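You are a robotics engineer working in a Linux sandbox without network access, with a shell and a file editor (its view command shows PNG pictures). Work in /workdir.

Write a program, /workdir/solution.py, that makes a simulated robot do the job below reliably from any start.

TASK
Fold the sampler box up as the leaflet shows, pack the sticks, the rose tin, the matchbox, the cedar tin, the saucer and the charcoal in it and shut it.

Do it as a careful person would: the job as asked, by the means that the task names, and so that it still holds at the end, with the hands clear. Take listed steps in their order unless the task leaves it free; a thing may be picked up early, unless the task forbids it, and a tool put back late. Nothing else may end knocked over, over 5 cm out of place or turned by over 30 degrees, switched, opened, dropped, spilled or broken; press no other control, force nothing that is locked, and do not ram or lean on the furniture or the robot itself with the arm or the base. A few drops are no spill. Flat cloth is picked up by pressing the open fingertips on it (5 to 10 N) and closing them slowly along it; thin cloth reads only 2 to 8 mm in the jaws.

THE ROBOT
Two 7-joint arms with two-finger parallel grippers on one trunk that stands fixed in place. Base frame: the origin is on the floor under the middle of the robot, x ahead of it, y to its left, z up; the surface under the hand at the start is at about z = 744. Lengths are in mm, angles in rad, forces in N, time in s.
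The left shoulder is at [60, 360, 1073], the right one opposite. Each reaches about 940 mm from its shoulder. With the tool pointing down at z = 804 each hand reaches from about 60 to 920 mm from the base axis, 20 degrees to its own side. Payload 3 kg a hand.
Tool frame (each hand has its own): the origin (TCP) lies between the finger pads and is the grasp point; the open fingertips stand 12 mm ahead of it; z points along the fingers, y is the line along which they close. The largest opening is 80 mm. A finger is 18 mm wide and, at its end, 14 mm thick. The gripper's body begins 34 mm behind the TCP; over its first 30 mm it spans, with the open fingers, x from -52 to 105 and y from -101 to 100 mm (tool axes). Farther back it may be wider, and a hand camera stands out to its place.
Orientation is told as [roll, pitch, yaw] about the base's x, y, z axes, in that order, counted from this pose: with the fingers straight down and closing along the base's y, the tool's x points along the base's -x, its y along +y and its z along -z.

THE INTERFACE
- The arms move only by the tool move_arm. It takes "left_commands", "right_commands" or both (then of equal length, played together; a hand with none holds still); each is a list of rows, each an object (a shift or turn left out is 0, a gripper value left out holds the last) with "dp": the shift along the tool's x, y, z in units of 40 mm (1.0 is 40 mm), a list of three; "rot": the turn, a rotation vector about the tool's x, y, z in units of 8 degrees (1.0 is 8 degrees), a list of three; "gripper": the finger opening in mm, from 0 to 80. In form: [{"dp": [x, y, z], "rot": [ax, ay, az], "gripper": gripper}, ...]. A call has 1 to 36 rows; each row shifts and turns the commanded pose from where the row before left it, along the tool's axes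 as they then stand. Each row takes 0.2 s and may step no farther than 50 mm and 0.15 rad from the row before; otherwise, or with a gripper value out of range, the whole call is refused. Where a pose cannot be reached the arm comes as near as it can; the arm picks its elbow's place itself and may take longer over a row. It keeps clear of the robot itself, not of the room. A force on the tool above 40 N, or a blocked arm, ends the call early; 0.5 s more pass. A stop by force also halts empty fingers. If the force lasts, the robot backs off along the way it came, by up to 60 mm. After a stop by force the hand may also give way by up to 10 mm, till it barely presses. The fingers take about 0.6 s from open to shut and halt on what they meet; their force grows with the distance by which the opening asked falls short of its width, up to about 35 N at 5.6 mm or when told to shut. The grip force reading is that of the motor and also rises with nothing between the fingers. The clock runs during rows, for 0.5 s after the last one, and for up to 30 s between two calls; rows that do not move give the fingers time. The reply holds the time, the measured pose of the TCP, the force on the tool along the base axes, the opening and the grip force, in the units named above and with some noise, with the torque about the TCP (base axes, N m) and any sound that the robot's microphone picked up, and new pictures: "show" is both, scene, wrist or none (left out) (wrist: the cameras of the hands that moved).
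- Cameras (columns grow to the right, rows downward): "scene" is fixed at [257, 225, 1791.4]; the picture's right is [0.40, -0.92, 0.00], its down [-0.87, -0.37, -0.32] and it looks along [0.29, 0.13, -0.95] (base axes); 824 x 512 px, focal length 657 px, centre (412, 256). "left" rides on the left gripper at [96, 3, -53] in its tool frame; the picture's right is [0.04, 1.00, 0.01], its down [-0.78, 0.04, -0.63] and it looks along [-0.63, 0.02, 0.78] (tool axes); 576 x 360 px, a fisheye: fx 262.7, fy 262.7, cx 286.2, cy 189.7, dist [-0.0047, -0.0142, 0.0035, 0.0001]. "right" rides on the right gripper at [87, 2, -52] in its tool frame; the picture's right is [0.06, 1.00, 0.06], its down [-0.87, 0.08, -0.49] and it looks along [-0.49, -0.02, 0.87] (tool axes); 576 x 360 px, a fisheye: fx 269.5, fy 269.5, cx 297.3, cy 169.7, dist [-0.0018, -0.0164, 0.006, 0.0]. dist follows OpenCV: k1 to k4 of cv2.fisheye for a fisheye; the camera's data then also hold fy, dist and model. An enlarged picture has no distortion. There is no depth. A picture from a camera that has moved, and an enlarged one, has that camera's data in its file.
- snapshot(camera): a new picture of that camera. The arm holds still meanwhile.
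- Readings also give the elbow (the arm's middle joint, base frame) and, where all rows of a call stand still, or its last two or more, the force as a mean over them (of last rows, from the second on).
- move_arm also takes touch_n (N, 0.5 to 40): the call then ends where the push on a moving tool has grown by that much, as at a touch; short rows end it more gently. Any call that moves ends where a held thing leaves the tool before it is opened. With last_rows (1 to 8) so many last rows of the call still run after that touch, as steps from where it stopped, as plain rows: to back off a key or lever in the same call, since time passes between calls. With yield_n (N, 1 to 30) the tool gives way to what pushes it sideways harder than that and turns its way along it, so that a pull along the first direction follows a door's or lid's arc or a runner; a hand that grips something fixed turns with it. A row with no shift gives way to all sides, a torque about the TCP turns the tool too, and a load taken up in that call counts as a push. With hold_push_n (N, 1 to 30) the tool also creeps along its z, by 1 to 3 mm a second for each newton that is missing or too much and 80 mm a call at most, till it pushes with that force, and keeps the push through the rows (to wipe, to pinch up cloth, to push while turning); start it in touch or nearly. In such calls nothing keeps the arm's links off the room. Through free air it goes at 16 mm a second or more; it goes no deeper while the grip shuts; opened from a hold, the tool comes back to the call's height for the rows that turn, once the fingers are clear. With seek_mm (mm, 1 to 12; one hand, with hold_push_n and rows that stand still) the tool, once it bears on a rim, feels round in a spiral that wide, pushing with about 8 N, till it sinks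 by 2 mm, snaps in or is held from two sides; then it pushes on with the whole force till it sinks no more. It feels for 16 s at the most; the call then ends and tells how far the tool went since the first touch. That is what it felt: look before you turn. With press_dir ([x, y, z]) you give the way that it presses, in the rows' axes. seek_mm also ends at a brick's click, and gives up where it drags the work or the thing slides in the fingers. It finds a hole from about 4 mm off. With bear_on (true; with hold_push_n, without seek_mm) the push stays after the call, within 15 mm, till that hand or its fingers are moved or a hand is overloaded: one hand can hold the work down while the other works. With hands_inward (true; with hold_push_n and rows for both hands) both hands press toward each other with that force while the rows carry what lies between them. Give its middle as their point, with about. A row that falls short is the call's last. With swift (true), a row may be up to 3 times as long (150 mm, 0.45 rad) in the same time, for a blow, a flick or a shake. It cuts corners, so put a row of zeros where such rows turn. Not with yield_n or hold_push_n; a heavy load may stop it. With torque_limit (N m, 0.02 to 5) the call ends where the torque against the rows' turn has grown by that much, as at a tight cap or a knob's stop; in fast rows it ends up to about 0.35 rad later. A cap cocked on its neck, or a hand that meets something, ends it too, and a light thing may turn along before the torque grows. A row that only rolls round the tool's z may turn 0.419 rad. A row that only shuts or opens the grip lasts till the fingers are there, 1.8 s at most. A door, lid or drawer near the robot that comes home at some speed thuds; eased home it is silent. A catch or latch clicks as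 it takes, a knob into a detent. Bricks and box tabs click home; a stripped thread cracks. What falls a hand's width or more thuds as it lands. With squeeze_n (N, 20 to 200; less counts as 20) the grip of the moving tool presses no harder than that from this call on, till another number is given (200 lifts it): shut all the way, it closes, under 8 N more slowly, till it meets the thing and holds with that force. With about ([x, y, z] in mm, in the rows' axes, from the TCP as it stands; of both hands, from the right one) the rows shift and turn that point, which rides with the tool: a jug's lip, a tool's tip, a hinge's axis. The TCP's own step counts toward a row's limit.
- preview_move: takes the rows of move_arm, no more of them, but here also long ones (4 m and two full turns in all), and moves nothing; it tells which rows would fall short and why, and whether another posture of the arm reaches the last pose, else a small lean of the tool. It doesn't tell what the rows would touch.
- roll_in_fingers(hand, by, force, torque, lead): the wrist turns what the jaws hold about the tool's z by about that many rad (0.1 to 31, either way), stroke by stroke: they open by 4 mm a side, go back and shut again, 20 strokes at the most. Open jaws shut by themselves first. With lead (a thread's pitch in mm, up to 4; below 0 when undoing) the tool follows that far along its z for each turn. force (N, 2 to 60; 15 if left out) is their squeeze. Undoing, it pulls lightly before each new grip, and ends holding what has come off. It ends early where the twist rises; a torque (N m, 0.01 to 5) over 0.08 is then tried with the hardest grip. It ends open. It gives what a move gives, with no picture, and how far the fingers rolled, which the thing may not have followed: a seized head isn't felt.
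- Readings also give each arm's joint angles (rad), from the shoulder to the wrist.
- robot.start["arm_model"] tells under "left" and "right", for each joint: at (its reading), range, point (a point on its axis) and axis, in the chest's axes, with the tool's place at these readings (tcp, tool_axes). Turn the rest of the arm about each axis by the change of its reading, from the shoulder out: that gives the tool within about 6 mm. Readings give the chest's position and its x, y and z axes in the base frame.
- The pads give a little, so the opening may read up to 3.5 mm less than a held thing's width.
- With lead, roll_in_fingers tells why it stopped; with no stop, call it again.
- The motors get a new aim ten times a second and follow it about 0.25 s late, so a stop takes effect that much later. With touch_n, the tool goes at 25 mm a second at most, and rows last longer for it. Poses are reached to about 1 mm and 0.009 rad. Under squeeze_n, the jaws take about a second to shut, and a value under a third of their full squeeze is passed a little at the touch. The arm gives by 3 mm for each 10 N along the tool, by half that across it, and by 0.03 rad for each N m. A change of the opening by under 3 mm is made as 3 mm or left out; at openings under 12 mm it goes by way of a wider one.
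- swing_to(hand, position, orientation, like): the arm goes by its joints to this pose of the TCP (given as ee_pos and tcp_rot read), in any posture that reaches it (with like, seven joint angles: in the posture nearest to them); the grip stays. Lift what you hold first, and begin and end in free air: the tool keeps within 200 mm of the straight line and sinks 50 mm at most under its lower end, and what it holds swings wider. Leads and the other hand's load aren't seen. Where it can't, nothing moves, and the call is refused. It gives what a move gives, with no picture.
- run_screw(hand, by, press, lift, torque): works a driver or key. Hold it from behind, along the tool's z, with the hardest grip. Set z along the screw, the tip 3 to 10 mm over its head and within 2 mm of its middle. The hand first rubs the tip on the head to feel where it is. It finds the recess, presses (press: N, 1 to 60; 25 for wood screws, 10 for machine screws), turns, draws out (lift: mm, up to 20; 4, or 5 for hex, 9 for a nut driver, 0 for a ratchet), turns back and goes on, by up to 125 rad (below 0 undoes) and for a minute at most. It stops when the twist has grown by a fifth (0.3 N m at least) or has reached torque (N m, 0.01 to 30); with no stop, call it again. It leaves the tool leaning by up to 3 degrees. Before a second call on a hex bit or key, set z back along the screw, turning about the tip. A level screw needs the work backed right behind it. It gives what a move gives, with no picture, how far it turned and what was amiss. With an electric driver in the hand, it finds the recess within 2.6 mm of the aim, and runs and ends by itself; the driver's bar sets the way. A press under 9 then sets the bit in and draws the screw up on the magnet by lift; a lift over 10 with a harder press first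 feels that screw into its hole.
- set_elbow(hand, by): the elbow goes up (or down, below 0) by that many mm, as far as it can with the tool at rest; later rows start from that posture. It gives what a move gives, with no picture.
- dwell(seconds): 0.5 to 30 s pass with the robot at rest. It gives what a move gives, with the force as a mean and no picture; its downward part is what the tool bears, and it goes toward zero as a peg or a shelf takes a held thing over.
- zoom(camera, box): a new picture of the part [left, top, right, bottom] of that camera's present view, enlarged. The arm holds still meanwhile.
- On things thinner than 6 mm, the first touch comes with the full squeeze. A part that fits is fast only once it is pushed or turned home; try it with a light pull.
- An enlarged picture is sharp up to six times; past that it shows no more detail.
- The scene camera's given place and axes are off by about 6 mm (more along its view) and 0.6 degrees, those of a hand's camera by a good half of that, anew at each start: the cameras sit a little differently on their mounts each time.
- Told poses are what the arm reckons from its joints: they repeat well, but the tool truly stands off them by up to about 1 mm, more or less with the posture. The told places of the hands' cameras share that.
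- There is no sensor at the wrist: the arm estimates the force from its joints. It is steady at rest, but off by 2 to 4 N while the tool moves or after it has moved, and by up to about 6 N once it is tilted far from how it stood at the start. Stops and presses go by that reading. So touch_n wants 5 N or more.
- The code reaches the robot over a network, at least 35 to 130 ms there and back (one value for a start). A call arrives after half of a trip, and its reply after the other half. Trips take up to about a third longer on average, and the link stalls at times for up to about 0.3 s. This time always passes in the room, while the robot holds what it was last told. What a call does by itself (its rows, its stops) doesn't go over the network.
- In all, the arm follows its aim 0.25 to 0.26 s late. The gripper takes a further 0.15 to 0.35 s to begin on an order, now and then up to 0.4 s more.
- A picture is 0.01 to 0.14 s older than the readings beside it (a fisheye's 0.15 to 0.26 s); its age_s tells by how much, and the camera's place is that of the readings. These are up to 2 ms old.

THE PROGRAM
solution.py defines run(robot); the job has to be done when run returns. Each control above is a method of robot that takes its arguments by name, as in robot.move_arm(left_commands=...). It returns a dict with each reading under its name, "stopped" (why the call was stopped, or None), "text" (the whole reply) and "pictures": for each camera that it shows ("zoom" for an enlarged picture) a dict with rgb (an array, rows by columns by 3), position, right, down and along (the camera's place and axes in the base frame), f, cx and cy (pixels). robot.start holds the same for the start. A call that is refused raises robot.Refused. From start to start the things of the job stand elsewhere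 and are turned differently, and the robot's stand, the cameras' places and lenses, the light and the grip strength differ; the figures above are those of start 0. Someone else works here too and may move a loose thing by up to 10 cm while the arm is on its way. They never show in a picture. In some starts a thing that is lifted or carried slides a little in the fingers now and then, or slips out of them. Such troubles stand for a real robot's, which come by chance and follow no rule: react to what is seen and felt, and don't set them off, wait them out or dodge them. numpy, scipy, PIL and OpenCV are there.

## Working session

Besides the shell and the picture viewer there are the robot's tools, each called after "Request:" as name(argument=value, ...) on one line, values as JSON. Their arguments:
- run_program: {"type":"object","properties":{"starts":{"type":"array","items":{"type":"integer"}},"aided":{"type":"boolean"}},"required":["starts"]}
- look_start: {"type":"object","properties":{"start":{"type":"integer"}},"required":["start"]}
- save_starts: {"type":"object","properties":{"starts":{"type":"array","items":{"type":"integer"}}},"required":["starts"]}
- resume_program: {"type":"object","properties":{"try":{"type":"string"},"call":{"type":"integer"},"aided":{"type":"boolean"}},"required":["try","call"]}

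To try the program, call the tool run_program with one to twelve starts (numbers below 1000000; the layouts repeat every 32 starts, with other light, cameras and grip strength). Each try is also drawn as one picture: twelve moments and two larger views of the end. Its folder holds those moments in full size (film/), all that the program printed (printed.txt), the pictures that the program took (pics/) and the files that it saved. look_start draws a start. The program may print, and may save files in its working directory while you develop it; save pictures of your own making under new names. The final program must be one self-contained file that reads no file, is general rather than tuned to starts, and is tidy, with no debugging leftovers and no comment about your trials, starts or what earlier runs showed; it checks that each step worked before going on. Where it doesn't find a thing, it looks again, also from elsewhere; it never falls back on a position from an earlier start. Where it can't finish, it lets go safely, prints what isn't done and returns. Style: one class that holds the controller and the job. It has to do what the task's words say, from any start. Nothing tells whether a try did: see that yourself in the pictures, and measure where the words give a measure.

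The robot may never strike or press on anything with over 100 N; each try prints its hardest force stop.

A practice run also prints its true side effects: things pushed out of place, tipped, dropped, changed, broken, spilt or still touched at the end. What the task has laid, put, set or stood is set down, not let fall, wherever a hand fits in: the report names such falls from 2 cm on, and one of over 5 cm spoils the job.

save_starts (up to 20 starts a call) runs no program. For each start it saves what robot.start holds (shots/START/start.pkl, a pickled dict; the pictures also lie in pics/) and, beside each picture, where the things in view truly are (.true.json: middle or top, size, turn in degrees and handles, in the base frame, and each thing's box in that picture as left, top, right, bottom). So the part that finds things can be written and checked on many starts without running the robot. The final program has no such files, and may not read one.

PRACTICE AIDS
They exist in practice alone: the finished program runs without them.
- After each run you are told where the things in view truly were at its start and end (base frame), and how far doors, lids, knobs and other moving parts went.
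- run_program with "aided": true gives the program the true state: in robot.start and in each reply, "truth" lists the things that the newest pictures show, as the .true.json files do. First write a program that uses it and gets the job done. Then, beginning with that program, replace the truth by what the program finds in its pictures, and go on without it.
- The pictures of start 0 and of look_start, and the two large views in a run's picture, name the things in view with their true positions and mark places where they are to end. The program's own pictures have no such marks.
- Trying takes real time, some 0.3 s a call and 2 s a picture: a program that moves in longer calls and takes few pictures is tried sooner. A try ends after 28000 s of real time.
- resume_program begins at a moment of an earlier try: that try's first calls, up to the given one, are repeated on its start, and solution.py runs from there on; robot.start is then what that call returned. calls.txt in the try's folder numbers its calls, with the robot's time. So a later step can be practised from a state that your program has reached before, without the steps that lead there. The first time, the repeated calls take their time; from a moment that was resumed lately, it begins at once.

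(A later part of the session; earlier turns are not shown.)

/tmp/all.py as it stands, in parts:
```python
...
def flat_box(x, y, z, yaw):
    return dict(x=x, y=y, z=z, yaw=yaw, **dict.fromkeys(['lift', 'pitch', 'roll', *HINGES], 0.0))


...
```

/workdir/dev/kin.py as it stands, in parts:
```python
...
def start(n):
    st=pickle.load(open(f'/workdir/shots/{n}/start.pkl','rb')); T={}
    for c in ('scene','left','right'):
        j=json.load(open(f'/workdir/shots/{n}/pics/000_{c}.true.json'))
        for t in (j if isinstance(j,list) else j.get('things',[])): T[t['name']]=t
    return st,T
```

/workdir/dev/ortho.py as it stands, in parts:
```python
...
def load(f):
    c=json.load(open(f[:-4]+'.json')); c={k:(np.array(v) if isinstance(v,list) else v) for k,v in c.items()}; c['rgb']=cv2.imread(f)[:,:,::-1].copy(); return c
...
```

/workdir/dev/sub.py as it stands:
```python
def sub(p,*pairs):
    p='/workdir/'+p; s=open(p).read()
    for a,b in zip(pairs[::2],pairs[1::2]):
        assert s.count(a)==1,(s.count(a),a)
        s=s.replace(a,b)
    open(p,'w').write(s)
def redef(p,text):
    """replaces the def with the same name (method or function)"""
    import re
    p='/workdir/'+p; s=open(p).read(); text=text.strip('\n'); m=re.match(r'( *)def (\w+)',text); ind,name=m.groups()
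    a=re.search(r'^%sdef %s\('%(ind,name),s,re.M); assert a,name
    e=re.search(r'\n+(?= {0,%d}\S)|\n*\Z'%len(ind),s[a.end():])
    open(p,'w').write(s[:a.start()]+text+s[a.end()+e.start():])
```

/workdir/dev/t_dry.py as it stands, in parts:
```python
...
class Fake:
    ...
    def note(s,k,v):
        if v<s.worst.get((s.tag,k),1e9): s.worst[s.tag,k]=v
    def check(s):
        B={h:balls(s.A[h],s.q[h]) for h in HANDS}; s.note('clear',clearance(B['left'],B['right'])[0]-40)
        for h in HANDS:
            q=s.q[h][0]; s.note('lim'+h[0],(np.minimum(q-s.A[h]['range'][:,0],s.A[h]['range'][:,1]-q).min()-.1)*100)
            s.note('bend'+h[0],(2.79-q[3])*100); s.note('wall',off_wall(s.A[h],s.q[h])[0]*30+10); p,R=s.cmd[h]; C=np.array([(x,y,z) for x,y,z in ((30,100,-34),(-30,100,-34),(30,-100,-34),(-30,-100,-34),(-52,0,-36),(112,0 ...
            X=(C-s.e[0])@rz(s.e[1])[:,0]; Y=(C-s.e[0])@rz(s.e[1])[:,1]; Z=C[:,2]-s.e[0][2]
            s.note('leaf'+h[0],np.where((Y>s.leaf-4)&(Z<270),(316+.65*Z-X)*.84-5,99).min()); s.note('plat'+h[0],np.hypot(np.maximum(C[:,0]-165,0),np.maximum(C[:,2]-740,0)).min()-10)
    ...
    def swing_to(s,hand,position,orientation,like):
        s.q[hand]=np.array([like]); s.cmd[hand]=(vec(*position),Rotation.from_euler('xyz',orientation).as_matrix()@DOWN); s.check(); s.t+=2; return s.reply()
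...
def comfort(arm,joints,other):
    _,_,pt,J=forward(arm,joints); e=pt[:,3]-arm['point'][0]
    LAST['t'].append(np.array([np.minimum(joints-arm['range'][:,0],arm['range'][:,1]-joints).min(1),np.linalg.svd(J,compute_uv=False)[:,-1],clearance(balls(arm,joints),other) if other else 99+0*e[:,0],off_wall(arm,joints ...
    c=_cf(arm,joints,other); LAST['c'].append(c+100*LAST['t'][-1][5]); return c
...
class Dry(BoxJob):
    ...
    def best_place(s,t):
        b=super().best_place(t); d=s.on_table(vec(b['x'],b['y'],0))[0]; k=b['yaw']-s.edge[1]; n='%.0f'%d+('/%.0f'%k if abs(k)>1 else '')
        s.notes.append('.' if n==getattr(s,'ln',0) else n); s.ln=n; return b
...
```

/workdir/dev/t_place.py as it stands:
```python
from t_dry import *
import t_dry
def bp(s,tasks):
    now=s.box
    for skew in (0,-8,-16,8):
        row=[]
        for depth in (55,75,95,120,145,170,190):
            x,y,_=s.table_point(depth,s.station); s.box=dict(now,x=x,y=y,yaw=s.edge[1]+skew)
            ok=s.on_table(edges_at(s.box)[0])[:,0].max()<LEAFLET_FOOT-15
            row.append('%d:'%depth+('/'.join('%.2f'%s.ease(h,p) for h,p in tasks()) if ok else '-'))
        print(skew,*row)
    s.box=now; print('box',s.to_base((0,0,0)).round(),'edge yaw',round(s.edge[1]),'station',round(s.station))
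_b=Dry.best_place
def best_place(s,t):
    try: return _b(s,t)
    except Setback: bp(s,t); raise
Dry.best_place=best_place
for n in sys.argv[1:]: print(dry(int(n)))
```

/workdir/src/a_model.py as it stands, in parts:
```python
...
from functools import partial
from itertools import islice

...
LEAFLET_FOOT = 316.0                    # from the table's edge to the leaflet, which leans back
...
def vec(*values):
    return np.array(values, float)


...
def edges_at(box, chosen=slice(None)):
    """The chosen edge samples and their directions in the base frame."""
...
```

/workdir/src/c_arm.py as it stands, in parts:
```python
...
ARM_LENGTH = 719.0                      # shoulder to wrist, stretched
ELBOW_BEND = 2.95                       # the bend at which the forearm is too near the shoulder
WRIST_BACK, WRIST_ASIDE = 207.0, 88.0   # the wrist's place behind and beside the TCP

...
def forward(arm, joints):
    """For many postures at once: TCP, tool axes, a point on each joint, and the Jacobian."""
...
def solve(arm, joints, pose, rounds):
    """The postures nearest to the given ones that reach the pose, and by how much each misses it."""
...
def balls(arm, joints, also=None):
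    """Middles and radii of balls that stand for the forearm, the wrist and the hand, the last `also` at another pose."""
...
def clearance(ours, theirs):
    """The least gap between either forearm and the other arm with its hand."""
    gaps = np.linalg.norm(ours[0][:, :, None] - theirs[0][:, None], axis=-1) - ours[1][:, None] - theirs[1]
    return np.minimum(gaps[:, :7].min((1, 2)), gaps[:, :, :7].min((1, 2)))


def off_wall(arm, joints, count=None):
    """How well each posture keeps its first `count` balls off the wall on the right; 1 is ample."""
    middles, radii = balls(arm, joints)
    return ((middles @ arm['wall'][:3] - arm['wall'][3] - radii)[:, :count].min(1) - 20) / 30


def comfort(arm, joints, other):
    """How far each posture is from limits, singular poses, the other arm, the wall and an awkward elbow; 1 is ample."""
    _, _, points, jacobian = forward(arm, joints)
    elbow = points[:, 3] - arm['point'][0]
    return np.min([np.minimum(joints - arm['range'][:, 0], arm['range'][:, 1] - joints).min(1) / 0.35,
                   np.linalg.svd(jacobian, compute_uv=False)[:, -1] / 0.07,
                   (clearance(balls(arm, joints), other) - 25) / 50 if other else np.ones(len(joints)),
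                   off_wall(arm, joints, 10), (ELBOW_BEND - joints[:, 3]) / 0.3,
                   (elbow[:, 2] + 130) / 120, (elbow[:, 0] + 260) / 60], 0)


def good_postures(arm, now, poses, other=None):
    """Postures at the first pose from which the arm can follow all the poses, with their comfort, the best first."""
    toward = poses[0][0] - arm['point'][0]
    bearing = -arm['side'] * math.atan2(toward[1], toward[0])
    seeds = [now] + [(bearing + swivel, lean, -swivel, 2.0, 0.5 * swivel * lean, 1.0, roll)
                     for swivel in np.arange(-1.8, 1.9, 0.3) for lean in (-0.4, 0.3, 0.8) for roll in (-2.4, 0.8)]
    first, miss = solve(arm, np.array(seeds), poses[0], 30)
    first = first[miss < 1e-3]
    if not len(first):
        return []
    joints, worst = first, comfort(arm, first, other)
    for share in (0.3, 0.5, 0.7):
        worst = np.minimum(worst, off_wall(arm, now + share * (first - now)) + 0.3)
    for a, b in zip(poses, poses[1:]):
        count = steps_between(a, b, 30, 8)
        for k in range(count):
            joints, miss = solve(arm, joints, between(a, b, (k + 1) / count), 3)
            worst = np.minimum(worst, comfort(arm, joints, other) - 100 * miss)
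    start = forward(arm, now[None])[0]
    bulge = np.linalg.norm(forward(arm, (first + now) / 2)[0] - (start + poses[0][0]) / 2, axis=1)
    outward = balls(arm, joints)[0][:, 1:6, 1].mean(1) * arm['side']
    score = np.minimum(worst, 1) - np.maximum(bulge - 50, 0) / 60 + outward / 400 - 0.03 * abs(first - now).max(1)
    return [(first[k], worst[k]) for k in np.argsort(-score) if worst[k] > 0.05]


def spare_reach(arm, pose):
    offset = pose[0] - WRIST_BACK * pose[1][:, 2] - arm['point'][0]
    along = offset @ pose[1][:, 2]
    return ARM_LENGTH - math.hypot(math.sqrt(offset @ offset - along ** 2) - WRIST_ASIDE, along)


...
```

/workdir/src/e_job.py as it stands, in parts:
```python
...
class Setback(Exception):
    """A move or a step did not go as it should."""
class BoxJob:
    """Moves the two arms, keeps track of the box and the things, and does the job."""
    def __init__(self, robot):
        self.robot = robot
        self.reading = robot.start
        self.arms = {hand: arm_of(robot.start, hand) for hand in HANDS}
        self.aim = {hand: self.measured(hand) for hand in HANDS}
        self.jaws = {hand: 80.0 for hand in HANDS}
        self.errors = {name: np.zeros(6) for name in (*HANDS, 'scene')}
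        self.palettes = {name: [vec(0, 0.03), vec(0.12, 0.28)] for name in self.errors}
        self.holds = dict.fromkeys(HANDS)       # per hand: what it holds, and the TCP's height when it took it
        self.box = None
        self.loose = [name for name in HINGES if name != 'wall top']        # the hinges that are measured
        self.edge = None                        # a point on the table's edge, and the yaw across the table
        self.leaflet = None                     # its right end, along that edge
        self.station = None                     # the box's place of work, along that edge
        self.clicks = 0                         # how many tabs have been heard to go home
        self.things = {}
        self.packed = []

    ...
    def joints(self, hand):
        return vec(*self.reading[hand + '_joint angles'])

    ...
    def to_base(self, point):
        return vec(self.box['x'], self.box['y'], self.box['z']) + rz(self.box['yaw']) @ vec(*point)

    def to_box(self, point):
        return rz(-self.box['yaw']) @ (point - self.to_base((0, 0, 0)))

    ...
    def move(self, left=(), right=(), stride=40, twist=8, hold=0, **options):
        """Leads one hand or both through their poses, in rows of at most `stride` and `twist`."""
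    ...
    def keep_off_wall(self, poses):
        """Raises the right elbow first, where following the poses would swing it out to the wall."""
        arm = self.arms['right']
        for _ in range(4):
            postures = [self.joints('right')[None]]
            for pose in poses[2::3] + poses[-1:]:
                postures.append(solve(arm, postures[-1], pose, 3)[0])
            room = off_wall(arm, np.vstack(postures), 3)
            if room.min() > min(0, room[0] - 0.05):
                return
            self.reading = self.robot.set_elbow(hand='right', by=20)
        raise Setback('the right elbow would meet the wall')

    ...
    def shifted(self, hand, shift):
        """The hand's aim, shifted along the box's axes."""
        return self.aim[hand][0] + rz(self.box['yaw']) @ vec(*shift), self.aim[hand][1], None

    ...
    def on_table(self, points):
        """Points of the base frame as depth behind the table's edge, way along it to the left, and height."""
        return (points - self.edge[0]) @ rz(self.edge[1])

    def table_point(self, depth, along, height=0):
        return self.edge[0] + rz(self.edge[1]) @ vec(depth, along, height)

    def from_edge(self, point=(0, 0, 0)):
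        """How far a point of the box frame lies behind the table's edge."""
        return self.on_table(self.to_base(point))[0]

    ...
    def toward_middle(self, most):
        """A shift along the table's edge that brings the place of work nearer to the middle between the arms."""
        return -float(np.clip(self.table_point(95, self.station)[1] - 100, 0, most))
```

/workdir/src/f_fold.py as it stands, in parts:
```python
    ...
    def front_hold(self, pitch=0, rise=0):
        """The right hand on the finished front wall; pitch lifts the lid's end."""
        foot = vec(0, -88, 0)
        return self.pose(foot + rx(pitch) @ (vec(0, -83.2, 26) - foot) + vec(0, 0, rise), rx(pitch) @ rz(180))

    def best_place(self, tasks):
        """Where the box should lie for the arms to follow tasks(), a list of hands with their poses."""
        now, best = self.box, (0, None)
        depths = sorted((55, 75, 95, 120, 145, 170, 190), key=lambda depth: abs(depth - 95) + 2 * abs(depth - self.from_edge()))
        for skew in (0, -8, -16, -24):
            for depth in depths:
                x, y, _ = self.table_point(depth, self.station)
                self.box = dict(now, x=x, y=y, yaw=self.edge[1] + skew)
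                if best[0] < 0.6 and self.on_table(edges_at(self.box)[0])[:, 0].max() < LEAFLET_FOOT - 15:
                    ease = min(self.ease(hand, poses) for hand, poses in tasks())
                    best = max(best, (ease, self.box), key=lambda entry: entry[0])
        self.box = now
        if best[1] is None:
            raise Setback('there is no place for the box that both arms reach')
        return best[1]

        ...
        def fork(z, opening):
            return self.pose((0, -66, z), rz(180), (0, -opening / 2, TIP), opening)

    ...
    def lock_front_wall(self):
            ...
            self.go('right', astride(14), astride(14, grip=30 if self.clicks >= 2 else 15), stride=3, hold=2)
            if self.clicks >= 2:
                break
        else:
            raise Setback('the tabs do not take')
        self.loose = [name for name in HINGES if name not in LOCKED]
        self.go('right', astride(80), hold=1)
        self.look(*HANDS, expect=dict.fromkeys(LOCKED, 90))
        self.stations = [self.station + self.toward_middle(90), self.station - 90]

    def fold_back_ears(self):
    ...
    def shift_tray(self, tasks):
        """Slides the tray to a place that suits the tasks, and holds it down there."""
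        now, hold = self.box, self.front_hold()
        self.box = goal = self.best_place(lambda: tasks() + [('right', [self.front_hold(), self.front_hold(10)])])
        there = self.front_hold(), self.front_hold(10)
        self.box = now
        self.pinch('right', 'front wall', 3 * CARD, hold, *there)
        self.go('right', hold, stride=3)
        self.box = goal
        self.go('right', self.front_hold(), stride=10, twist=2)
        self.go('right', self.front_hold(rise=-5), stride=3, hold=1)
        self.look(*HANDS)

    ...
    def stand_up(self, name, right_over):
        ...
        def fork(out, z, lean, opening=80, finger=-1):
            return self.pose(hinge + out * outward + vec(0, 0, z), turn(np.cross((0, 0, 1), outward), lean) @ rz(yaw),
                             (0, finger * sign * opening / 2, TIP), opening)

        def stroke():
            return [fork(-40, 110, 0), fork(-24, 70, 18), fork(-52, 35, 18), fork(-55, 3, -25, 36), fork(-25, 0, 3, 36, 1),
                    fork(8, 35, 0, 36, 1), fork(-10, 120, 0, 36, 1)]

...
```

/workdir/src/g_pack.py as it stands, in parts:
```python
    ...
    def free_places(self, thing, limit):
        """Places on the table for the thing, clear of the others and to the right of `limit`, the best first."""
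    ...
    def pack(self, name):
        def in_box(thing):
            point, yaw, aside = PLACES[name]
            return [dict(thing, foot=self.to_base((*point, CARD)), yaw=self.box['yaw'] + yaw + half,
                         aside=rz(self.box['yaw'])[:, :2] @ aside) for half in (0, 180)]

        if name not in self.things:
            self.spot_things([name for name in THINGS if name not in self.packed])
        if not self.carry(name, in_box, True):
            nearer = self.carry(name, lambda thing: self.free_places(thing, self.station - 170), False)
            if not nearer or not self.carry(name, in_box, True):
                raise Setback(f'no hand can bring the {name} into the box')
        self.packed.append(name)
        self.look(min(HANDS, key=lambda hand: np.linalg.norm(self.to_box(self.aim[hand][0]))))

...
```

```bash
cd /workdir; dev/py <<'E'
from sub import *
sub('src/f_fold.py',"""        self.stations = [self.station + self.toward_middle(90), self.station - 90]
""","""        self.leeway = 90 + self.toward_middle(90)
        self.station += self.toward_middle(90)
""")
sub('src/e_job.py',"""        self.clicks = 0  ""","""        self.leeway = 0                         # how much farther to the right there is room for it
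        self.clicks = 0  """)
redef('src/f_fold.py','''    def best_place(self, tasks):
        """Where the box should lie for the arms to follow tasks(), a list of hands with their poses."""
        now, best = self.box, (0, None)
        depths = sorted((55, 75, 95, 120, 145, 170, 200), key=lambda depth: abs(depth - 95) + 2 * abs(depth - self.from_edge()))
        for skew, aside, depth in product((0, -8, -16, -24), sorted({0, self.leeway}), depths):
            x, y, _ = self.table_point(depth, self.station - aside)
            self.box = dict(now, x=x, y=y, yaw=self.edge[1] + skew)
            if best[0] < 0.6 and self.on_table(edges_at(self.box)[0])[:, 0].max() < LEAFLET_FOOT - 15:
                ease = min(self.ease(hand, poses) for hand, poses in tasks()) * (1 + skew / 100)
                best = max(best, (ease, self.box), key=lambda entry: entry[0])
        self.box = now
        if best[1] is None:
            raise Setback('there is no place for the box that both arms reach')
        return best[1]
''')
sub('src/a_model.py','import islice','import islice, product')
sub('src/g_pack.py',"self.free_places(thing, self.station - 170)","self.free_places(thing, self.on_table(self.to_base((0, -170, 0)))[1])")
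sub('dev/t_dry.py',"(2.79-q[3])","(2.82-q[3])","n='%.0f'%d+","n='%.0f'%d+'>'*int(s.on_table(vec(b['x'],b['y'],0))[1]<s.station-5)+")
E
cd dev; time OMP_NUM_THREADS=1 python3 -u t_dry.py | cut -c1-220
```

```text
0 599s ro,sa,95.,75.,145,95,145,120,95/-24,145.,Lst,Lst,ro,Lma,Lma,Lce,sa,Lch back ears:bendl-0 near wing:bendl-9
1 534s ch,95..........,st,ro,ma,ce,ce,sa,ch
2 538s ce,95...,120,95..,170..,st,ro,ma,ce,sa,ch,ch  far side:elbow-1
3 571s 75/-8,75/-24,75,145.,95..,200..,st,ro,ma,ce,ce,sa,sa,ch,ch near side:platr-6  the flap:liml-3 cedar tin:bendr-3 he saucer:bendr-5
4 577s sa,ch,95..........,st,ro,ro,ma,ce,ce,sa,ch
5 556s ce,95..........,st,ro,ro,ma,ma,ce,sa,ch
6 499s 95,120,95.....,120..,st,ro,ma,ce,sa,ch cedar tin:bendr-6
7 579s st,sa,ch,95..........,st,ro,ma,ma,ce,sa,ch  far side:elbow-1
8 539s ro,ce,75/-16,75......,95..,st,ro,ma,ce,sa,ch  far side:liml-7
9 517s ma,95,145,95.....,120..,st,ro,ma,ce,sa,ch :bendr-2  far side:elbow-1 he sticks:bendr-7
10 528s 95,145,95,145.,95..,145..,st,ro,ma,ma,ce,sa,sa,ch near side:bendr-5  far side:bendr-6 ront ears:bendr-6  matchbox:bendr-8 he saucer:bendr-7
11 584s st,ce,95..........,st,ro,ro,ma,ce,sa,sa,ch
12 537s ro,95..........,st,ro,ma,ce,sa,ch,ch near side:clear-5
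13 497s 95...,120,95..,200.,145,st,ro,ma,ce,sa,ch
14 536s ch,95..........,st,ro,ma,ce,ce,sa,ch  far side:elbow-1
15 538s sa,ch,75/-24,75......,120..,st,ro,ma,ce,sa,ch :bendr-3
16 538s ch,95.......,145..,st,ro,ma,ma,ce,sa,ch
17 516s st,95.......,170..,st,ro,ma,ce,sa,ch  far side:elbow-1
18 525s ma,95...,145>,95,170,120,200>,200.,st,ro,ma,ce,sa,ch back ears:liml-6 near wing:bendl-3
19 521s ma,95,145,95........,st,ro,ma,ce,sa,ch
20 537s ma,ce,95.......,145..,st,ro,ma,ce,sa,ch
21 519s 95..........,st,ro,ma,ce,sa,ch,ch  far side:elbow-1
22 591s Lch,95...,145,95,145,120,170/-8,170.,Lst,Lro,ro,Lma,Lma,Lce,Lsa,Lch,Lch :wall-8 near wing:bendl-3
23 540s ma,95.......,170..,st,ro,ma,ce,ce,sa,ch  far side:elbow-2
24 561s ma,sa,95.......,170..,st,ro,ma,ce,sa,ch,ch near side:leafr-5
25 525s 95,120,95,75,145>,95,145,120,200>,200.,st,st,ro,ma,ce,sa,ch he sticks:bendr-6  matchbox:bendr-7 t the lid:liml-3
26 561s ce,ch,95,120,95,120,170,95,145,120,200>,200.,st,st,ro,ma,ce,sa,ch ear space:bendr-11  far side:elbow-1 ront ears:bendr-4 near wing:elbow-1 he sticks:bendr-9  charcoal:limr-4  charcoal:bendr-11 t the lid:limr-7
27 515s ro,95..........,st,ro,ma,ce,sa,ch :bendr-3 he sticks:bendr-4
28 519s sa,95...,120,95,120.,200.,170,st,ro,ma,ce,sa,ch
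29 515s ma,95..........,st,ro,ma,ce,sa,ch
30 520s 95...,120,95..,170,145,75,st,ro,ma,ma,ce,sa,ch  far side:elbow-1
31 516s 95.......,120..,st,ro,ma,ce,ce,sa,ch
real	3m20.168s
user	6m33.476s
sys	0m0.410s
```

```bash
cd /workdir; cat > dev/x_self.py <<'E'

def run(robot):
    j=BoxJob(robot); j.box=flat_box(500,0,744,0); out=[]; arm=j.arms['left']
    rng=np.random.default_rng(int(abs(robot.start['pictures']['left']['position'][0]*1000))%10000)
    t0=time.time()
    while time.time()-t0<420:
        b=rng.uniform(-55,15); d=vec(cos(b),sin(b),0); R=rz(rng.uniform(0,360))@ry(rng.choice([0,15,25]))@rz(rng.uniform(0,360))@DOWN
        p=arm['point'][0]*(1,1,0)+vec(0,0,rng.uniform(800,900))+d*500
        while spare_reach(arm,(p,R))<370 and np.linalg.norm((p-arm['point'][0])[:2])>250: p=p-5*d
        P=good_postures(arm,j.joints('left'),[(p,R),(p-20*d,R)],None)
        if not P: continue
        q=P[rng.integers(len(P))][0]
        try: j.reading=robot.swing_to(hand='left',position=p.tolist(),like=q.tolist(),orientation=Rotation.from_matrix(R@DOWN).as_euler('xyz').tolist())
        except robot.Refused as e: out.append(('refused',q,j.joints('left'))); continue
        j.aim['left']=(p,R)
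        for k in range(14):
            q0=j.joints('left'); p=p-10*d; pred=solve(arm,q0[None],(p,R),3)[0][0]
            try: j.go('left',(p,R,None)); bad=abs(pred-j.joints('left')).max()>0.03
            except Setback as e: bad=True
            out.append(('bad' if bad else 'ok',pred,j.joints('left'),j.reading['text'] if bad else ''))
            if bad: break
        try: j.go('left',(j.aim['left'][0]+100*d+vec(0,0,60),R,None))
        except Setback: pass
    pickle.dump((arm,out),open('self.pkl','wb'))
E
X=dev/x_self.py dev/build
```

```text
(no output)
```

Request:
run_program(starts=[1,4], aided=true)

```text
start 1: the program ran to its end; ended at 822 s after 777 calls; force stops 0; side effects: none; picture: runs/085_start1/film.png
truly, at the start (base frame, mm): sampler box middle [647.0, -2.0, 736.0], turned 7.0 degrees; sticks middle [604.0, -395.0, 744.0], turned -86.0 degrees; sampler box inside top [647.0, 0.0, 737.0], turned 7.0 degrees; rose tin middle [692.0, -256.0, 745.0], turned -1.0 degrees; matchbox middle [768.0, -254.0, 742.0], turned 21.0 degrees; cedar tin middle [909.0, -230.0, 745.0], turned -18.0 degrees; saucer middle [818.0, -310.0, 743.0], turned 98.0 degrees; charcoal middle [626.0, -246.0, 744.0], turned 111.0 degrees; sampler box left side middle [537.0, -15.0, 736.0], turned to 0.0 degrees (shut 90.0, open 0.0); sampler box left back ear middle [524.0, 95.0, 736.0], turned to 0.0 degrees (shut 90.0, open 0.0); sampler box back wall middle [634.0, 109.0, 736.0], turned to -0.0 degrees (shut 90.0, open 0.0); sampler box left front ear middle [551.0, -127.0, 736.0], turned to -0.0 degrees (shut 90.0, open 0.0); sampler box front wall middle [661.0, -112.0, 736.0], turned to -0.0 degrees (shut 90.0, open 0.0); sampler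 box left lid wing middle [521.0, 205.0, 736.0], turned to 0.0 degrees (shut 90.0, open 0.0); sampler box lid middle [622.0, 214.0, 736.0], turned to 0.0 degrees (shut 90.0, open 0.0); sampler box right side middle [758.0, 11.0, 736.0], turned to 0.0 degrees (shut 90.0, open 0.0)
truly, at the end (base frame, mm): sampler box middle [647.0, -2.0, 736.0], turned 7.0 degrees; sticks middle [604.0, -395.0, 744.0], turned -86.0 degrees; sampler box inside top [647.0, 0.0, 737.0], turned 7.0 degrees; rose tin middle [692.0, -256.0, 745.0], turned -1.0 degrees; matchbox middle [768.0, -254.0, 742.0], turned 21.0 degrees; cedar tin middle [909.0, -230.0, 745.0], turned -18.0 degrees; saucer middle [818.0, -310.0, 743.0], turned 98.0 degrees; charcoal middle [626.0, -246.0, 744.0], turned 111.0 degrees; sampler box left lid wing middle [521.0, 205.0, 736.0], turned to 0.0 degrees (shut 90.0, open 0.0); sampler box left back ear middle [524.0, 95.0, 736.0], turned to 0.0 degrees (shut 90.0, open 0.0); sampler box lid flap middle [609.0, 314.0, 736.0], turned to 0.0 degrees (shut 90.0, open 0.0); sampler box lid middle [622.0, 214.0, 736.0], turned to 0.0 degrees (shut 90.0, open 0.0); sampler box back wall middle [634.0, 109.0, 736.0], turned to -0.0 degrees (shut 90.0, open 0.0); green leaf bowl middle [533.0, 548.0, 749.0], turned -105.0 degrees; sampler box left side middle [537.0, -15.0, 736.0], turned to 0.0 degrees (shut 90.0, open 0.0); sampler box right lid wing middle [721.0, 229.0, 736.0], turned to 0.0 degrees (shut 90.0, open 0.0)
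truly, parts that move: sampler box left side turns from 90 (shut) to 0 (open) degrees: 0 at the start, 0 to 0 on the way, 0 at the end; sampler box left back ear turns from 90 (shut) to 0 (open) degrees: 0 at the start, 0 to 0 on the way, 0 at the end; sampler box back wall turns from 90 (shut) to 0 (open) degrees: -0 at the start, -0 to -0 on the way, -0 at the end; sampler box left front ear turns from 90 (shut) to 0 (open) degrees: -0 at the start, -0 to -0 on the way, -0 at the end; sampler box front wall turns from 90 (shut) to 0 (open) degrees: -0 at the start, -0 to -0 on the way, -0 at the end; sampler box left lid wing turns from 90 (shut) to 0 (open) degrees: 0 at the start, 0 to 0 on the way, 0 at the end; sampler box lid turns from 90 (shut) to 0 (open) degrees: 0 at the start, 0 to 0 on the way, 0 at the end; sampler box right side turns from 90 (shut) to 0 (open) degrees: 0 at the start, 0 to 0 on the way, 0 at the end

start 4: the program ran to its end; ended at 832 s after 714 calls; force stops 0; side effects: none; picture: runs/085_start4/film.png
truly, at the start (base frame, mm): sampler box middle [675.0, 105.0, 747.0], turned 28.0 degrees; sticks middle [693.0, -209.0, 755.0], turned 179.0 degrees; sampler box inside top [674.0, 107.0, 748.0], turned 28.0 degrees; rose tin middle [870.0, -168.0, 756.0], turned -9.0 degrees; matchbox middle [805.0, -341.0, 753.0], turned -177.0 degrees; cedar tin middle [878.0, -246.0, 756.0], turned -91.0 degrees; saucer middle [645.0, -152.0, 754.0], turned 55.0 degrees; charcoal middle [774.0, -133.0, 755.0], turned 77.0 degrees; sampler box left side middle [577.0, 52.0, 747.0], turned to 0.0 degrees (shut 90.0, open 0.0); sampler box left back ear middle [525.0, 150.0, 747.0], turned to 0.0 degrees (shut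 90.0, open 0.0); sampler box back wall middle [622.0, 203.0, 747.0], turned to -0.0 degrees (shut 90.0, open 0.0); sampler box left front ear middle [630.0, -47.0, 747.0], turned to -0.0 degrees (shut 90.0, open 0.0); sampler box front wall middle [728.0, 7.0, 747.0], turned to -0.0 degrees (shut 90.0, open 0.0); sampler box right side middle [773.0, 158.0, 747.0], turned to 0.0 degrees (shut 90.0, open 0.0); sampler box wall top middle [741.0, -17.0, 747.0], turned to -0.0 degrees (shut 90.0, open 0.0); sampler box left lid wing middle [481.0, 251.0, 747.0], turned to 0.0 degrees (shut 90.0, open 0.0)
truly, at the end (base frame, mm): sampler box middle [675.0, 105.0, 747.0], turned 28.0 degrees; sticks middle [693.0, -209.0, 755.0], turned 179.0 degrees; sampler box inside top [674.0, 107.0, 748.0], turned 28.0 degrees; rose tin middle [870.0, -168.0, 756.0], turned -9.0 degrees; matchbox middle [805.0, -341.0, 753.0], turned -177.0 degrees; cedar tin middle [878.0, -246.0, 756.0], turned -91.0 degrees; saucer middle [645.0, -152.0, 754.0], turned 55.0 degrees; charcoal middle [774.0, -133.0, 755.0], turned 77.0 degrees; sampler box lid middle [572.0, 296.0, 747.0], turned to 0.0 degrees (shut 90.0, open 0.0); sampler box lid flap middle [524.0, 386.0, 747.0], turned to 0.0 degrees (shut 90.0, open 0.0); sampler box left lid wing middle [481.0, 251.0, 747.0], turned to 0.0 degrees (shut 90.0, open 0.0); sampler box right lid wing middle [659.0, 347.0, 747.0], turned to 0.0 degrees (shut 90.0, open 0.0); sampler box back wall middle [622.0, 203.0, 747.0], turned to -0.0 degrees (shut 90.0, open 0.0); sampler box left back ear middle [525.0, 150.0, 747.0], turned to 0.0 degrees (shut 90.0, open 0.0); sampler box right back ear middle [720.0, 255.0, 747.0], turned to 0.0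 degrees (shut 90.0, open 0.0); sampler box left side middle [577.0, 52.0, 747.0], turned to 0.0 degrees (shut 90.0, open 0.0)
truly, parts that move: sampler box left side turns from 90 (shut) to 0 (open) degrees: 0 at the start, 0 to 0 on the way, 0 at the end; sampler box left back ear turns from 90 (shut) to 0 (open) degrees: 0 at the start, 0 to 0 on the way, 0 at the end; sampler box back wall turns from 90 (shut) to 0 (open) degrees: -0 at the start, -0 to -0 on the way, -0 at the end; sampler box left front ear turns from 90 (shut) to 0 (open) degrees: -0 at the start, -0 to -0 on the way, -0 at the end; sampler box front wall turns from 90 (shut) to 0 (open) degrees: -0 at the start, -0 to -0 on the way, -0 at the end; sampler box right side turns from 90 (shut) to 0 (open) degrees: 0 at the start, 0 to 0 on the way, 0 at the end; sampler box wall top turns from 90 (shut) to 0 (open) degrees: -0 at the start, -0 to -0 on the way, -0 at the end; sampler box left lid wing turns from 90 (shut) to 0 (open) degrees: 0 at the start, 0 to 0 on the way, 0 at the end
```

```bash
cd /workdir; dev/py <<'E'
from load import *
import collections
R=[]
for n in (1,4):
    arm,out=pickle.load(open('/workdir/runs/085_start%d/self.pkl'%n,'rb')); R+=[(arm,*o) for o in out]
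print(collections.Counter(r[1] for r in R))
def gaps(arm,q):
    m,r=balls(arm,q[None]); _,_,pt,J=forward(arm,q[None]); a=J[0,3:,1]; s=pt[0,1]
    S=np.array([s+60*a,s-60*a,s-(0,0,150),s-(0,0,260)]); 
    g=np.linalg.norm(m[0,3:,None]-S,axis=-1)-r[3:,None]-66
    return g
for r in R:
    if r[1]!='ok':
        g=gaps(r[0],r[2]); i,k=np.unravel_index(g.argmin(),g.shape)
        print(r[1][:3],r[2].round(2).tolist(),'d%.2f'%abs(r[2]-r[3]).max(),'gap %.0f'%g.min(),i+3,k,[l[:60] for l in (r[4] if len(r)>4 else '').split('\n') if 'reach' in l or 'short' in l][:1])
ok=np.array([(gaps(r[0],r[2]).min(),r[2][3]) for r in R if r[1]=='ok']); print(np.sort(ok[:,0])[:20].round(),np.sort(ok[:,1])[-20:].round(2).tolist())
E
```

```text
Counter({'ok': 1205, 'bad': 71, 'refused': 1})
bad [-1.29, 0.66, 1.52, 2.84, -1.08, 0.46, 0.55] d0.14 gap 25 4 1 []
bad [0.7, -0.22, -0.74, 2.92, -0.38, 0.41, -2.7] d0.04 gap 95 6 0 []
bad [1.91, -0.48, -1.27, 2.92, -1.16, 0.99, -1.08] d0.06 gap 9 4 0 []
bad [-1.15, 0.56, 1.5, 2.85, -1.2, 0.61, -3.06] d0.04 gap 16 4 1 ['left hand out of reach, approached as far as the arm can: ro']
bad [2.39, -0.36, -2.15, 2.7, -0.38, 0.15, -2.98] d0.07 gap 117 4 0 []
bad [-1.87, 1.07, 1.59, 2.84, -1.14, 0.95, -1.51] d0.14 gap 23 4 1 []
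bad [-0.77, -0.11, 1.88, 2.93, 0.56, 0.2, 1.65] d0.07 gap 70 6 1 []
bad [-1.96, 0.71, 1.12, 2.85, -1.37, 0.21, -1.09] d0.10 gap 13 4 1 []
bad [1.94, 0.19, -1.47, 2.65, 0.94, 0.8, 1.77] d0.05 gap 158 6 0 []
bad [-1.13, 0.34, 1.85, 2.9, -1.09, 0.68, -1.35] d0.03 gap 17 4 1 []
bad [0.41, -0.0, -0.36, 2.91, -0.31, -0.04, 1.68] d0.07 gap 118 6 0 []
bad [-2.19, 0.87, 1.74, 2.91, -0.99, 0.73, -2.61] d0.09 gap 17 4 1 []
bad [0.01, 0.09, 0.02, 2.84, 0.09, -0.05, -1.58] d0.03 gap 150 3 1 []
bad [2.17, 0.13, -1.24, 2.7, 0.65, 0.62, -2.91] d0.03 gap 144 6 0 []
bad [0.21, -0.27, 0.28, 2.94, -0.45, 0.39, -3.02] d0.05 gap 70 4 1 []
bad [-0.16, -0.03, 0.8, 2.99, 0.13, 0.17, -0.32] d0.03 gap 69 6 1 []
bad [0.86, -0.22, -0.51, 2.9, -0.88, 0.39, 0.2] d0.05 gap 76 4 0 []
bad [-0.88, -0.11, 0.97, 2.95, 0.34, 0.27, -2.74] d0.06 gap 76 6 1 []
bad [-0.22, -0.5, 0.4, 3.04, -0.07, 0.68, 0.2] d0.58 gap 66 5 1 []
bad [0.19, -0.27, 0.88, 3.04, 0.36, 0.57, 0.97] d0.11 gap 52 6 1 []
bad [-0.23, -0.39, 0.41, 3.04, 0.23, 0.91, -0.83] d0.39 gap 77 6 1 []
bad [0.13, -0.26, 0.98, 3.04, 0.45, 0.56, -1.73] d0.20 gap 47 6 1 []
bad [-0.32, -0.36, 0.41, 3.04, -0.26, 0.49, -2.72] d0.46 gap 52 4 1 []
bad [0.45, -0.12, 0.39, 2.74, 0.09, 0.52, 1.73] d0.10 gap 154 3 1 []
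bad [0.02, -0.19, 0.13, 2.99, 0.07, 0.34, -1.28] d0.06 gap 105 5 1 []
bad [-0.27, 0.02, 0.26, 3.04, -0.06, 0.08, 0.55] d1.89 gap 74 5 1 []
bad [-1.86, 0.61, 1.53, 2.84, -1.53, 0.8, -3.05] d0.04 gap 10 4 1 ['left hand out of reach, approached as far as the arm can: ro']
bad [0.62, -0.07, -0.42, 3.04, -0.18, 0.16, -1.73] d0.65 gap 76 6 0 []
bad [-0.75, -0.01, 1.45, 2.71, -0.27, 0.65, -2.87] d0.07 gap 122 4 1 []
bad [1.05, -0.28, -0.22, 3.04, 0.19, 0.57, -2.26] d0.69 gap 88 6 0 []
bad [-0.9, 0.21, 0.56, 2.64, -1.01, -0.11, 0.3] d0.03 gap 107 4 1 []
bad [-1.86, -0.12, 1.76, 2.89, 0.48, 0.26, -1.61] d0.03 gap 83 6 1 []
bad [0.7, -0.3, -0.06, 3.04, 0.49, 0.52, -1.06] d0.15 gap 96 6 0 []
bad [0.39, -0.39, -0.13, 3.04, -0.11, 0.48, -3.29] d0.49 gap 92 5 1 []
bad [0.23, -0.15, 0.64, 3.04, 0.11, 0.48, 0.82] d0.45 gap 64 6 1 []
bad [0.61, -0.4, -0.23, 3.04, -0.35, 0.92, -1.38] d0.29 gap 74 11 2 []
bad [-0.45, -0.16, 0.85, 3.04, 0.32, 0.48, -0.94] d0.36 gap 53 6 1 []
bad [0.54, -0.11, -0.15, 3.04, -0.09, 0.19, -3.13] d0.88 gap 91 6 0 []
bad [1.72, 0.58, -1.24, 2.7, -1.11, -0.29, 1.7] d0.08 gap 71 4 0 []
bad [0.84, -0.29, -0.25, 3.04, -0.19, 0.37, 0.67] d0.49 gap 86 6 0 []
bad [-0.47, -0.48, 0.48, 3.04, -0.04, 0.65, -3.53] d0.36 gap 64 5 1 []
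bad [-1.47, 0.9, 1.5, 2.9, -0.88, 0.82, -2.71] d0.08 gap 22 4 1 []
bad [-0.21, -0.12, 0.61, 2.8, 0.11, 0.88, -2.19] d0.08 gap 131 3 1 []
bad [1.31, 0.32, -1.09, 2.7, 0.79, 0.4, 1.9] d0.03 gap 149 6 0 []
bad [1.58, 0.34, -1.33, 2.94, 0.4, 0.26, 1.7] d0.07 gap 65 6 0 []
bad [2.86, 0.75, -1.77, 2.97, 0.98, 1.0, 1.45] d0.16 gap 56 6 0 []
bad [0.69, -0.13, -0.61, 2.74, -0.15, 0.51, 1.3] d0.10 gap 149 3 0 []
bad [0.92, -0.21, 0.05, 3.04, 0.03, 0.3, -0.0] d1.42 gap 92 5 1 []
bad [-0.01, -0.16, -0.14, 3.04, -0.09, 0.25, 1.67] d0.59 gap 92 6 0 []
bad [-0.35, -0.16, 0.51, 2.82, -0.4, 0.76, 1.23] d0.06 gap 98 4 1 []
bad [-1.45, 0.49, 1.06, 2.93, -0.8, -0.02, -1.34] d0.15 gap 19 4 1 []
bad [-0.89, -0.07, 1.23, 2.8, 0.26, 0.81, -0.66] d0.05 gap 114 6 1 []
bad [-2.13, 0.59, 1.67, 2.87, -1.11, 0.67, -0.57] d0.12 gap 18 4 1 []
bad [0.59, -0.26, 0.15, 2.98, -0.83, 0.55, 0.3] d0.05 gap 38 4 1 []
bad [1.31, -0.1, -1.18, 2.77, -0.22, 0.41, -1.16] d0.05 gap 118 3 0 []
bad [-2.53, 1.05, 1.77, 2.98, -0.82, 1.2, -3.25] d0.07 gap 13 4 1 []
bad [0.26, -0.2, 0.43, 2.89, -0.7, 0.57, -3.23] d0.07 gap 59 4 1 []
bad [0.3, -0.22, -0.57, 3.04, -0.39, 0.31, -2.05] d0.12 gap 68 6 0 []
bad [-0.37, -0.23, 0.53, 2.78, 0.07, 0.82, -1.52] d0.04 gap 139 3 1 []
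bad [-0.45, -0.38, 0.3, 3.04, 0.25, 0.47, 1.67] d0.36 gap 83 6 1 []
bad [1.65, -0.18, -0.76, 2.89, -0.93, 0.46, -0.85] d0.05 gap 60 4 0 []
bad [0.32, -0.11, 0.24, 3.04, 0.13, 0.21, -1.26] d0.46 gap 86 6 1 []
bad [-1.11, 0.31, 1.51, 2.85, -1.18, 0.81, -0.31] d0.06 gap 16 4 1 ['left hand out of reach, approached as far as the arm can: ro']
bad [0.62, -0.35, -0.47, 3.04, 0.06, 0.2, -3.08] d0.49 gap 73 6 0 []
bad [0.08, -0.3, 0.65, 3.04, 0.47, 0.83, -3.29] d0.14 gap 63 6 1 []
bad [-0.04, -0.32, 0.52, 3.04, 0.13, 0.81, -1.43] d0.66 gap 70 6 1 []
bad [0.25, -0.11, 0.05, 2.84, 0.01, 0.42, -1.44] d0.10 gap 147 3 1 []
bad [1.12, -0.22, -0.38, 3.0, -0.77, 0.5, -0.98] d0.06 gap 67 4 1 []
ref [2.6, 1.28, -1.36, 2.52, 1.15, 0.99, -1.11] d1.67 gap 196 3 0 []
bad [2.13, 0.23, -1.98, 3.04, -0.33, 0.09, -1.17] d1.69 gap 26 4 0 []
bad [1.23, -0.13, -0.68, 2.87, -0.22, 0.39, -0.88] d0.08 gap 115 6 0 []
bad [-0.57, -0.25, 0.74, 3.04, -0.05, -0.14, -0.29] d0.62 gap 53 5 1 []
[12. 16. 16. 18. 19. 21. 22. 23. 23. 24. 24. 24. 24. 24. 25. 26. 26. 27. 28. 29.] [3.02, 3.02, 3.02, 3.02, 3.02, 3.02, 3.02, 3.02, 3.02, 3.02, 3.02, 3.02, 3.02, 3.02, 3.03, 3.03, 3.03, 3.03, 3.03, 3.03]
```

```bash
cd /workdir; dev/py <<'E'
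from sub import *
sub('src/c_arm.py',"ELBOW_BEND = 2.95                       # the bend at which the forearm is too near the shoulder\n","")
redef('src/c_arm.py','''def off_wall(arm, parts, count=None):
    """How well each posture keeps its first `count` balls off the wall on the right; 1 is ample."""
    return ((parts[0] @ arm['wall'][:3] - arm['wall'][3] - parts[1])[:, :count].min(1) - 20) / 30
''')
redef('src/c_arm.py','''def comfort(arm, joints, other):
    """How far each posture is from limits, singular poses, collisions and an awkward elbow; 1 is ample."""
    _, _, points, jacobian = forward(arm, joints)
    parts, elbow = balls(arm, joints), points[:, 3] - arm['point'][0]
    shoulder = points[:, 1:2] + vec(60, -60)[:, None] * jacobian[:, None, 3:, 1], vec(66, 66)
    return np.min([np.minimum(joints - arm['range'][:, 0], arm['range'][:, 1] - joints).min(1) / 0.35,
                   np.linalg.svd(jacobian, compute_uv=False)[:, -1] / 0.07,
                   (clearance(parts, other) - 25) / 50 if other else np.ones(len(joints)),
                   (clearance(parts, shoulder) - 20) / 40, off_wall(arm, parts, 10),
                   (elbow[:, 2] + 130) / 120, (elbow[:, 0] + 260) / 60], 0)
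''')
sub('src/c_arm.py',"off_wall(arm, now + share * (first - now))","off_wall(arm, balls(arm, now + share * (first - now)))")
sub('src/e_job.py',"off_wall(arm, np.vstack(postures), 3)","off_wall(arm, balls(arm, np.vstack(postures)), 3)")
sub('dev/t_dry.py',"s.note('bend'+h[0],(2.82-q[3])*100); s.note('wall',off_wall(s.A[h],s.q[h])[0]*30+10)","_,_,pt,J=forward(s.A[h],s.q[h]); s.note('self'+h[0],clearance(B[h],(pt[:,1:2]+vec(60,-60)[:,None]*J[:,None,3:,1],vec(66,66)))[0]-28); s.note('wall',off_wall(s.A[h],B[h])[0]*30+10)",
"off_wall(arm,joints)*30+20","off_wall(arm,balls(arm,joints))*30+20")
E
cd dev; time OMP_NUM_THREADS=1 python3 -u t_dry.py | cut -c1-220
```

```text
0 596s ro,sa,95.,75.,145,95,145,120,145/-8,145.,Lst,Lst,ro,Lma,Lma,Lce,sa,Lch near wing:liml-1  the flap:jumpl-7
1 534s ch,95..........,st,ro,ma,ce,ce,sa,ch
2 537s ce,95.......,145..,st,ro,ma,ce,sa,ch,ch  far side:elbow-1
3 571s 75/-8,145,95,145.,95..,200..,st,ro,ma,ce,ce,sa,sa,ch,ch near side:platr-6  the flap:liml-3
4 577s sa,ch,95..........,st,ro,ro,ma,ce,ce,sa,ch
5 556s ce,95..........,st,ro,ro,ma,ma,ce,sa,ch
6 499s 95.......,75..,st,ro,ma,ce,sa,ch
7 579s st,sa,ch,95..........,st,ro,ma,ma,ce,sa,ch  far side:elbow-1
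8 539s ro,ce,75/-16,75.........,st,ro,ma,ce,sa,ch  far side:liml-7 near wing:selfl-16
9 515s ma,95.......,120..,st,ro,ma,ce,sa,ch
10 527s 95,145,95,75....,145..,st,ro,ma,ma,ce,sa,sa,ch
11 584s st,ce,95..........,st,ro,ro,ma,ce,sa,sa,ch
12 537s ro,95..........,st,ro,ma,ce,sa,ch,ch near side:clear-5
13 497s 95...,120,95..,200.,145,st,ro,ma,ce,sa,ch
14 536s ch,95..........,st,ro,ma,ce,ce,sa,ch  far side:elbow-1
15 538s sa,ch,75/-24,75......,95..,st,ro,ma,ce,sa,ch
16 538s ch,95..........,st,ro,ma,ma,ce,sa,ch
17 516s st,95.......,170..,st,ro,ma,ce,sa,ch  far side:elbow-1
18 525s ma,95...,95>,95,170,120,200>,200.,st,ro,ma,ce,sa,ch back ears:clear-43
19 520s ma,95,120,95........,st,ro,ma,ce,sa,ch
20 537s ma,ce,95.......,145..,st,ro,ma,ce,sa,ch
21 519s 95..........,st,ro,ma,ce,sa,ch,ch  far side:elbow-1
22 590s Lch,95...,145,95,145,120,170..,Lst,Lro,ro,Lma,Lma,Lce,Lsa,Lch,Lch :wall-8 near wing:clear-7  the flap:liml-3
23 540s ma,95.......,145..,st,ro,ma,ce,ce,sa,ch  far side:elbow-2
24 561s ma,sa,95.......,170..,st,ro,ma,ce,sa,ch,ch near side:leafr-5
25 503s 95..,75,170,95,145,120,200>,200.,st,ro,ma,ce,sa,ch near wing:selfl-12 t the lid:liml-3
26 560s ce,ch,95,120,95,120,170,95,145,120,170>,170.,st,st,ro,ma,ce,sa,ch near wing:elbow-1
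27 515s ro,95..........,st,ro,ma,ce,sa,ch
28 519s sa,95...,120,95..,200.,170,st,ro,ma,ce,sa,ch
29 515s ma,95..........,st,ro,ma,ce,sa,ch
30 519s 95.......,170,145,75,st,ro,ma,ma,ce,sa,ch  far side:elbow-1
31 516s 95.......,120..,st,ro,ma,ce,ce,sa,ch
real	3m11.503s
user	6m17.057s
sys	0m0.541s
```

```bash
cd /workdir/dev; sed -i 's/    try: return _b(s,t)/    if os.environ.get("AT","#") in s.robot.tag: bp(s,t)\n    try: return _b(s,t)/; s/170,190/170,200/' t_place.py; AT='far side' TO='fold the front ears' OMP_NUM_THREADS=1 python3 t_place.py 8 15 13 3
```

```text
0 55:0.33/1.00 75:0.34/1.00 95:0.34/1.00 120:0.00/1.00 145:0.00/1.00 170:- 200:-
-8 55:0.33/1.00 75:0.26/1.00 95:0.17/1.00 120:0.00/1.00 145:- 170:- 200:-
-16 55:0.15/1.00 75:0.92/1.00 95:0.19/1.00 120:- 145:- 170:- 200:-
8 55:0.99/1.00 75:0.99/1.00 95:0.29/1.00 120:0.14/0.99 145:0.00/0.99 170:- 200:-
box [529.   7. 738.] edge yaw 3 station 0
8 114s ro,ce,75/-16  far side:liml-7
0 55:0.34/1.00 75:0.36/1.00 95:0.37/1.00 120:0.00/1.00 145:0.00/1.00 170:- 200:-
-8 55:0.40/1.00 75:0.37/1.00 95:0.30/1.00 120:0.00/1.00 145:- 170:- 200:-
-16 55:0.26/1.00 75:0.19/1.00 95:0.19/1.00 120:- 145:- 170:- 200:-
8 55:0.99/1.00 75:0.99/0.99 95:0.31/0.99 120:0.14/0.99 145:0.00/0.99 170:- 200:-
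box [513.   9. 741.] edge yaw 4 station 0
15 115s sa,ch,75/-24
0 55:0.79/1.00 75:0.81/1.00 95:0.82/1.00 120:0.00/1.00 145:0.00/1.00 170:- 200:-
-8 55:0.87/1.00 75:0.88/1.00 95:0.50/1.00 120:0.00/1.00 145:- 170:- 200:-
-16 55:0.82/1.00 75:0.77/1.00 95:0.19/1.00 120:- 145:- 170:- 200:-
8 55:0.66/1.00 75:0.70/1.00 95:0.72/1.00 120:0.14/1.00 145:0.00/1.00 170:- 200:-
box [474.  65. 742.] edge yaw 4 station 0
13 71s 95
0 55:0.42/0.99 75:0.44/0.99 95:0.45/0.99 120:0.00/1.00 145:0.00/1.00 170:- 200:-
-8 55:0.51/1.00 75:0.51/1.00 95:0.50/1.00 120:0.00/1.00 145:- 170:- 200:-
-16 55:0.45/1.00 75:0.40/1.00 95:0.19/1.00 120:- 145:- 170:- 200:-
8 55:0.30/0.99 75:0.33/0.99 95:0.35/0.99 120:0.14/1.00 145:0.00/1.00 170:- 200:-
box [396.  20. 731.] edge yaw -8 station 0
3 71s 75/-8 near side:platr-6
```

```bash
cd /workdir; dev/py <<'E'
from sub import *
sub('src/f_fold.py',"if best[0] < 0.6 and self.on_table(edges_at(self.box)[0])[:, 0].max() < LEAFLET_FOOT - 15:",
"""enough = 0.25 if skew or aside else 0.6
            if best[0] < enough and self.on_table(edges_at(self.box)[0])[:, 0].max() < LEAFLET_FOOT - 15:""",
" * (1 + skew / 100)","",
"return [fork(-40, 110, 0), fork(-24, 70, 18),","return [fork(-40, 110, 0), fork(-24, 100, 14), fork(-24, 70, 18),",
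"""        self.box = goal
        self.go('right', self.front_hold(), stride=10, twist=2)
""","""        ahead = self.shifted('left', (0, max(self.to_box(vec(goal['x'], goal['y'], 0))[1], 0), 0))
        self.box = goal
        self.move([ahead], [self.front_hold()], stride=10, twist=2)
""")
E
cd dev; time TO='pack the sticks' OMP_NUM_THREADS=1 python3 -u t_dry.py 0 3 8 15 18 22 25 26 9 12| cut -c1-220
```

```text
0 355s ro,sa,95.,75.,145,95,145,120,95/-24,120.  the flap:jumpl-10
3 305s 95,145,95,145.,95..,170.. near side:platr-6
8 342s ro,ce,75...,95...... near wing:selfl-0
15 341s sa,ch,95.......,120.. near wing:selfl-1
18 330s ma,95...,170,95,170,120,170>,170. near wing:elbow-1
22 331s Lch,95...,145,95,145,120,170.. :wall-8  the flap:liml-3
25 305s 95..,75,170,95,145,120,200..
26 347s ce,ch,95,120,95,120,170,95,145,120,200..
9 322s ma,95..........
12 322s ro,95.......... near side:clear-5
real	0m36.507s
user	1m8.722s
sys	0m0.119s
```

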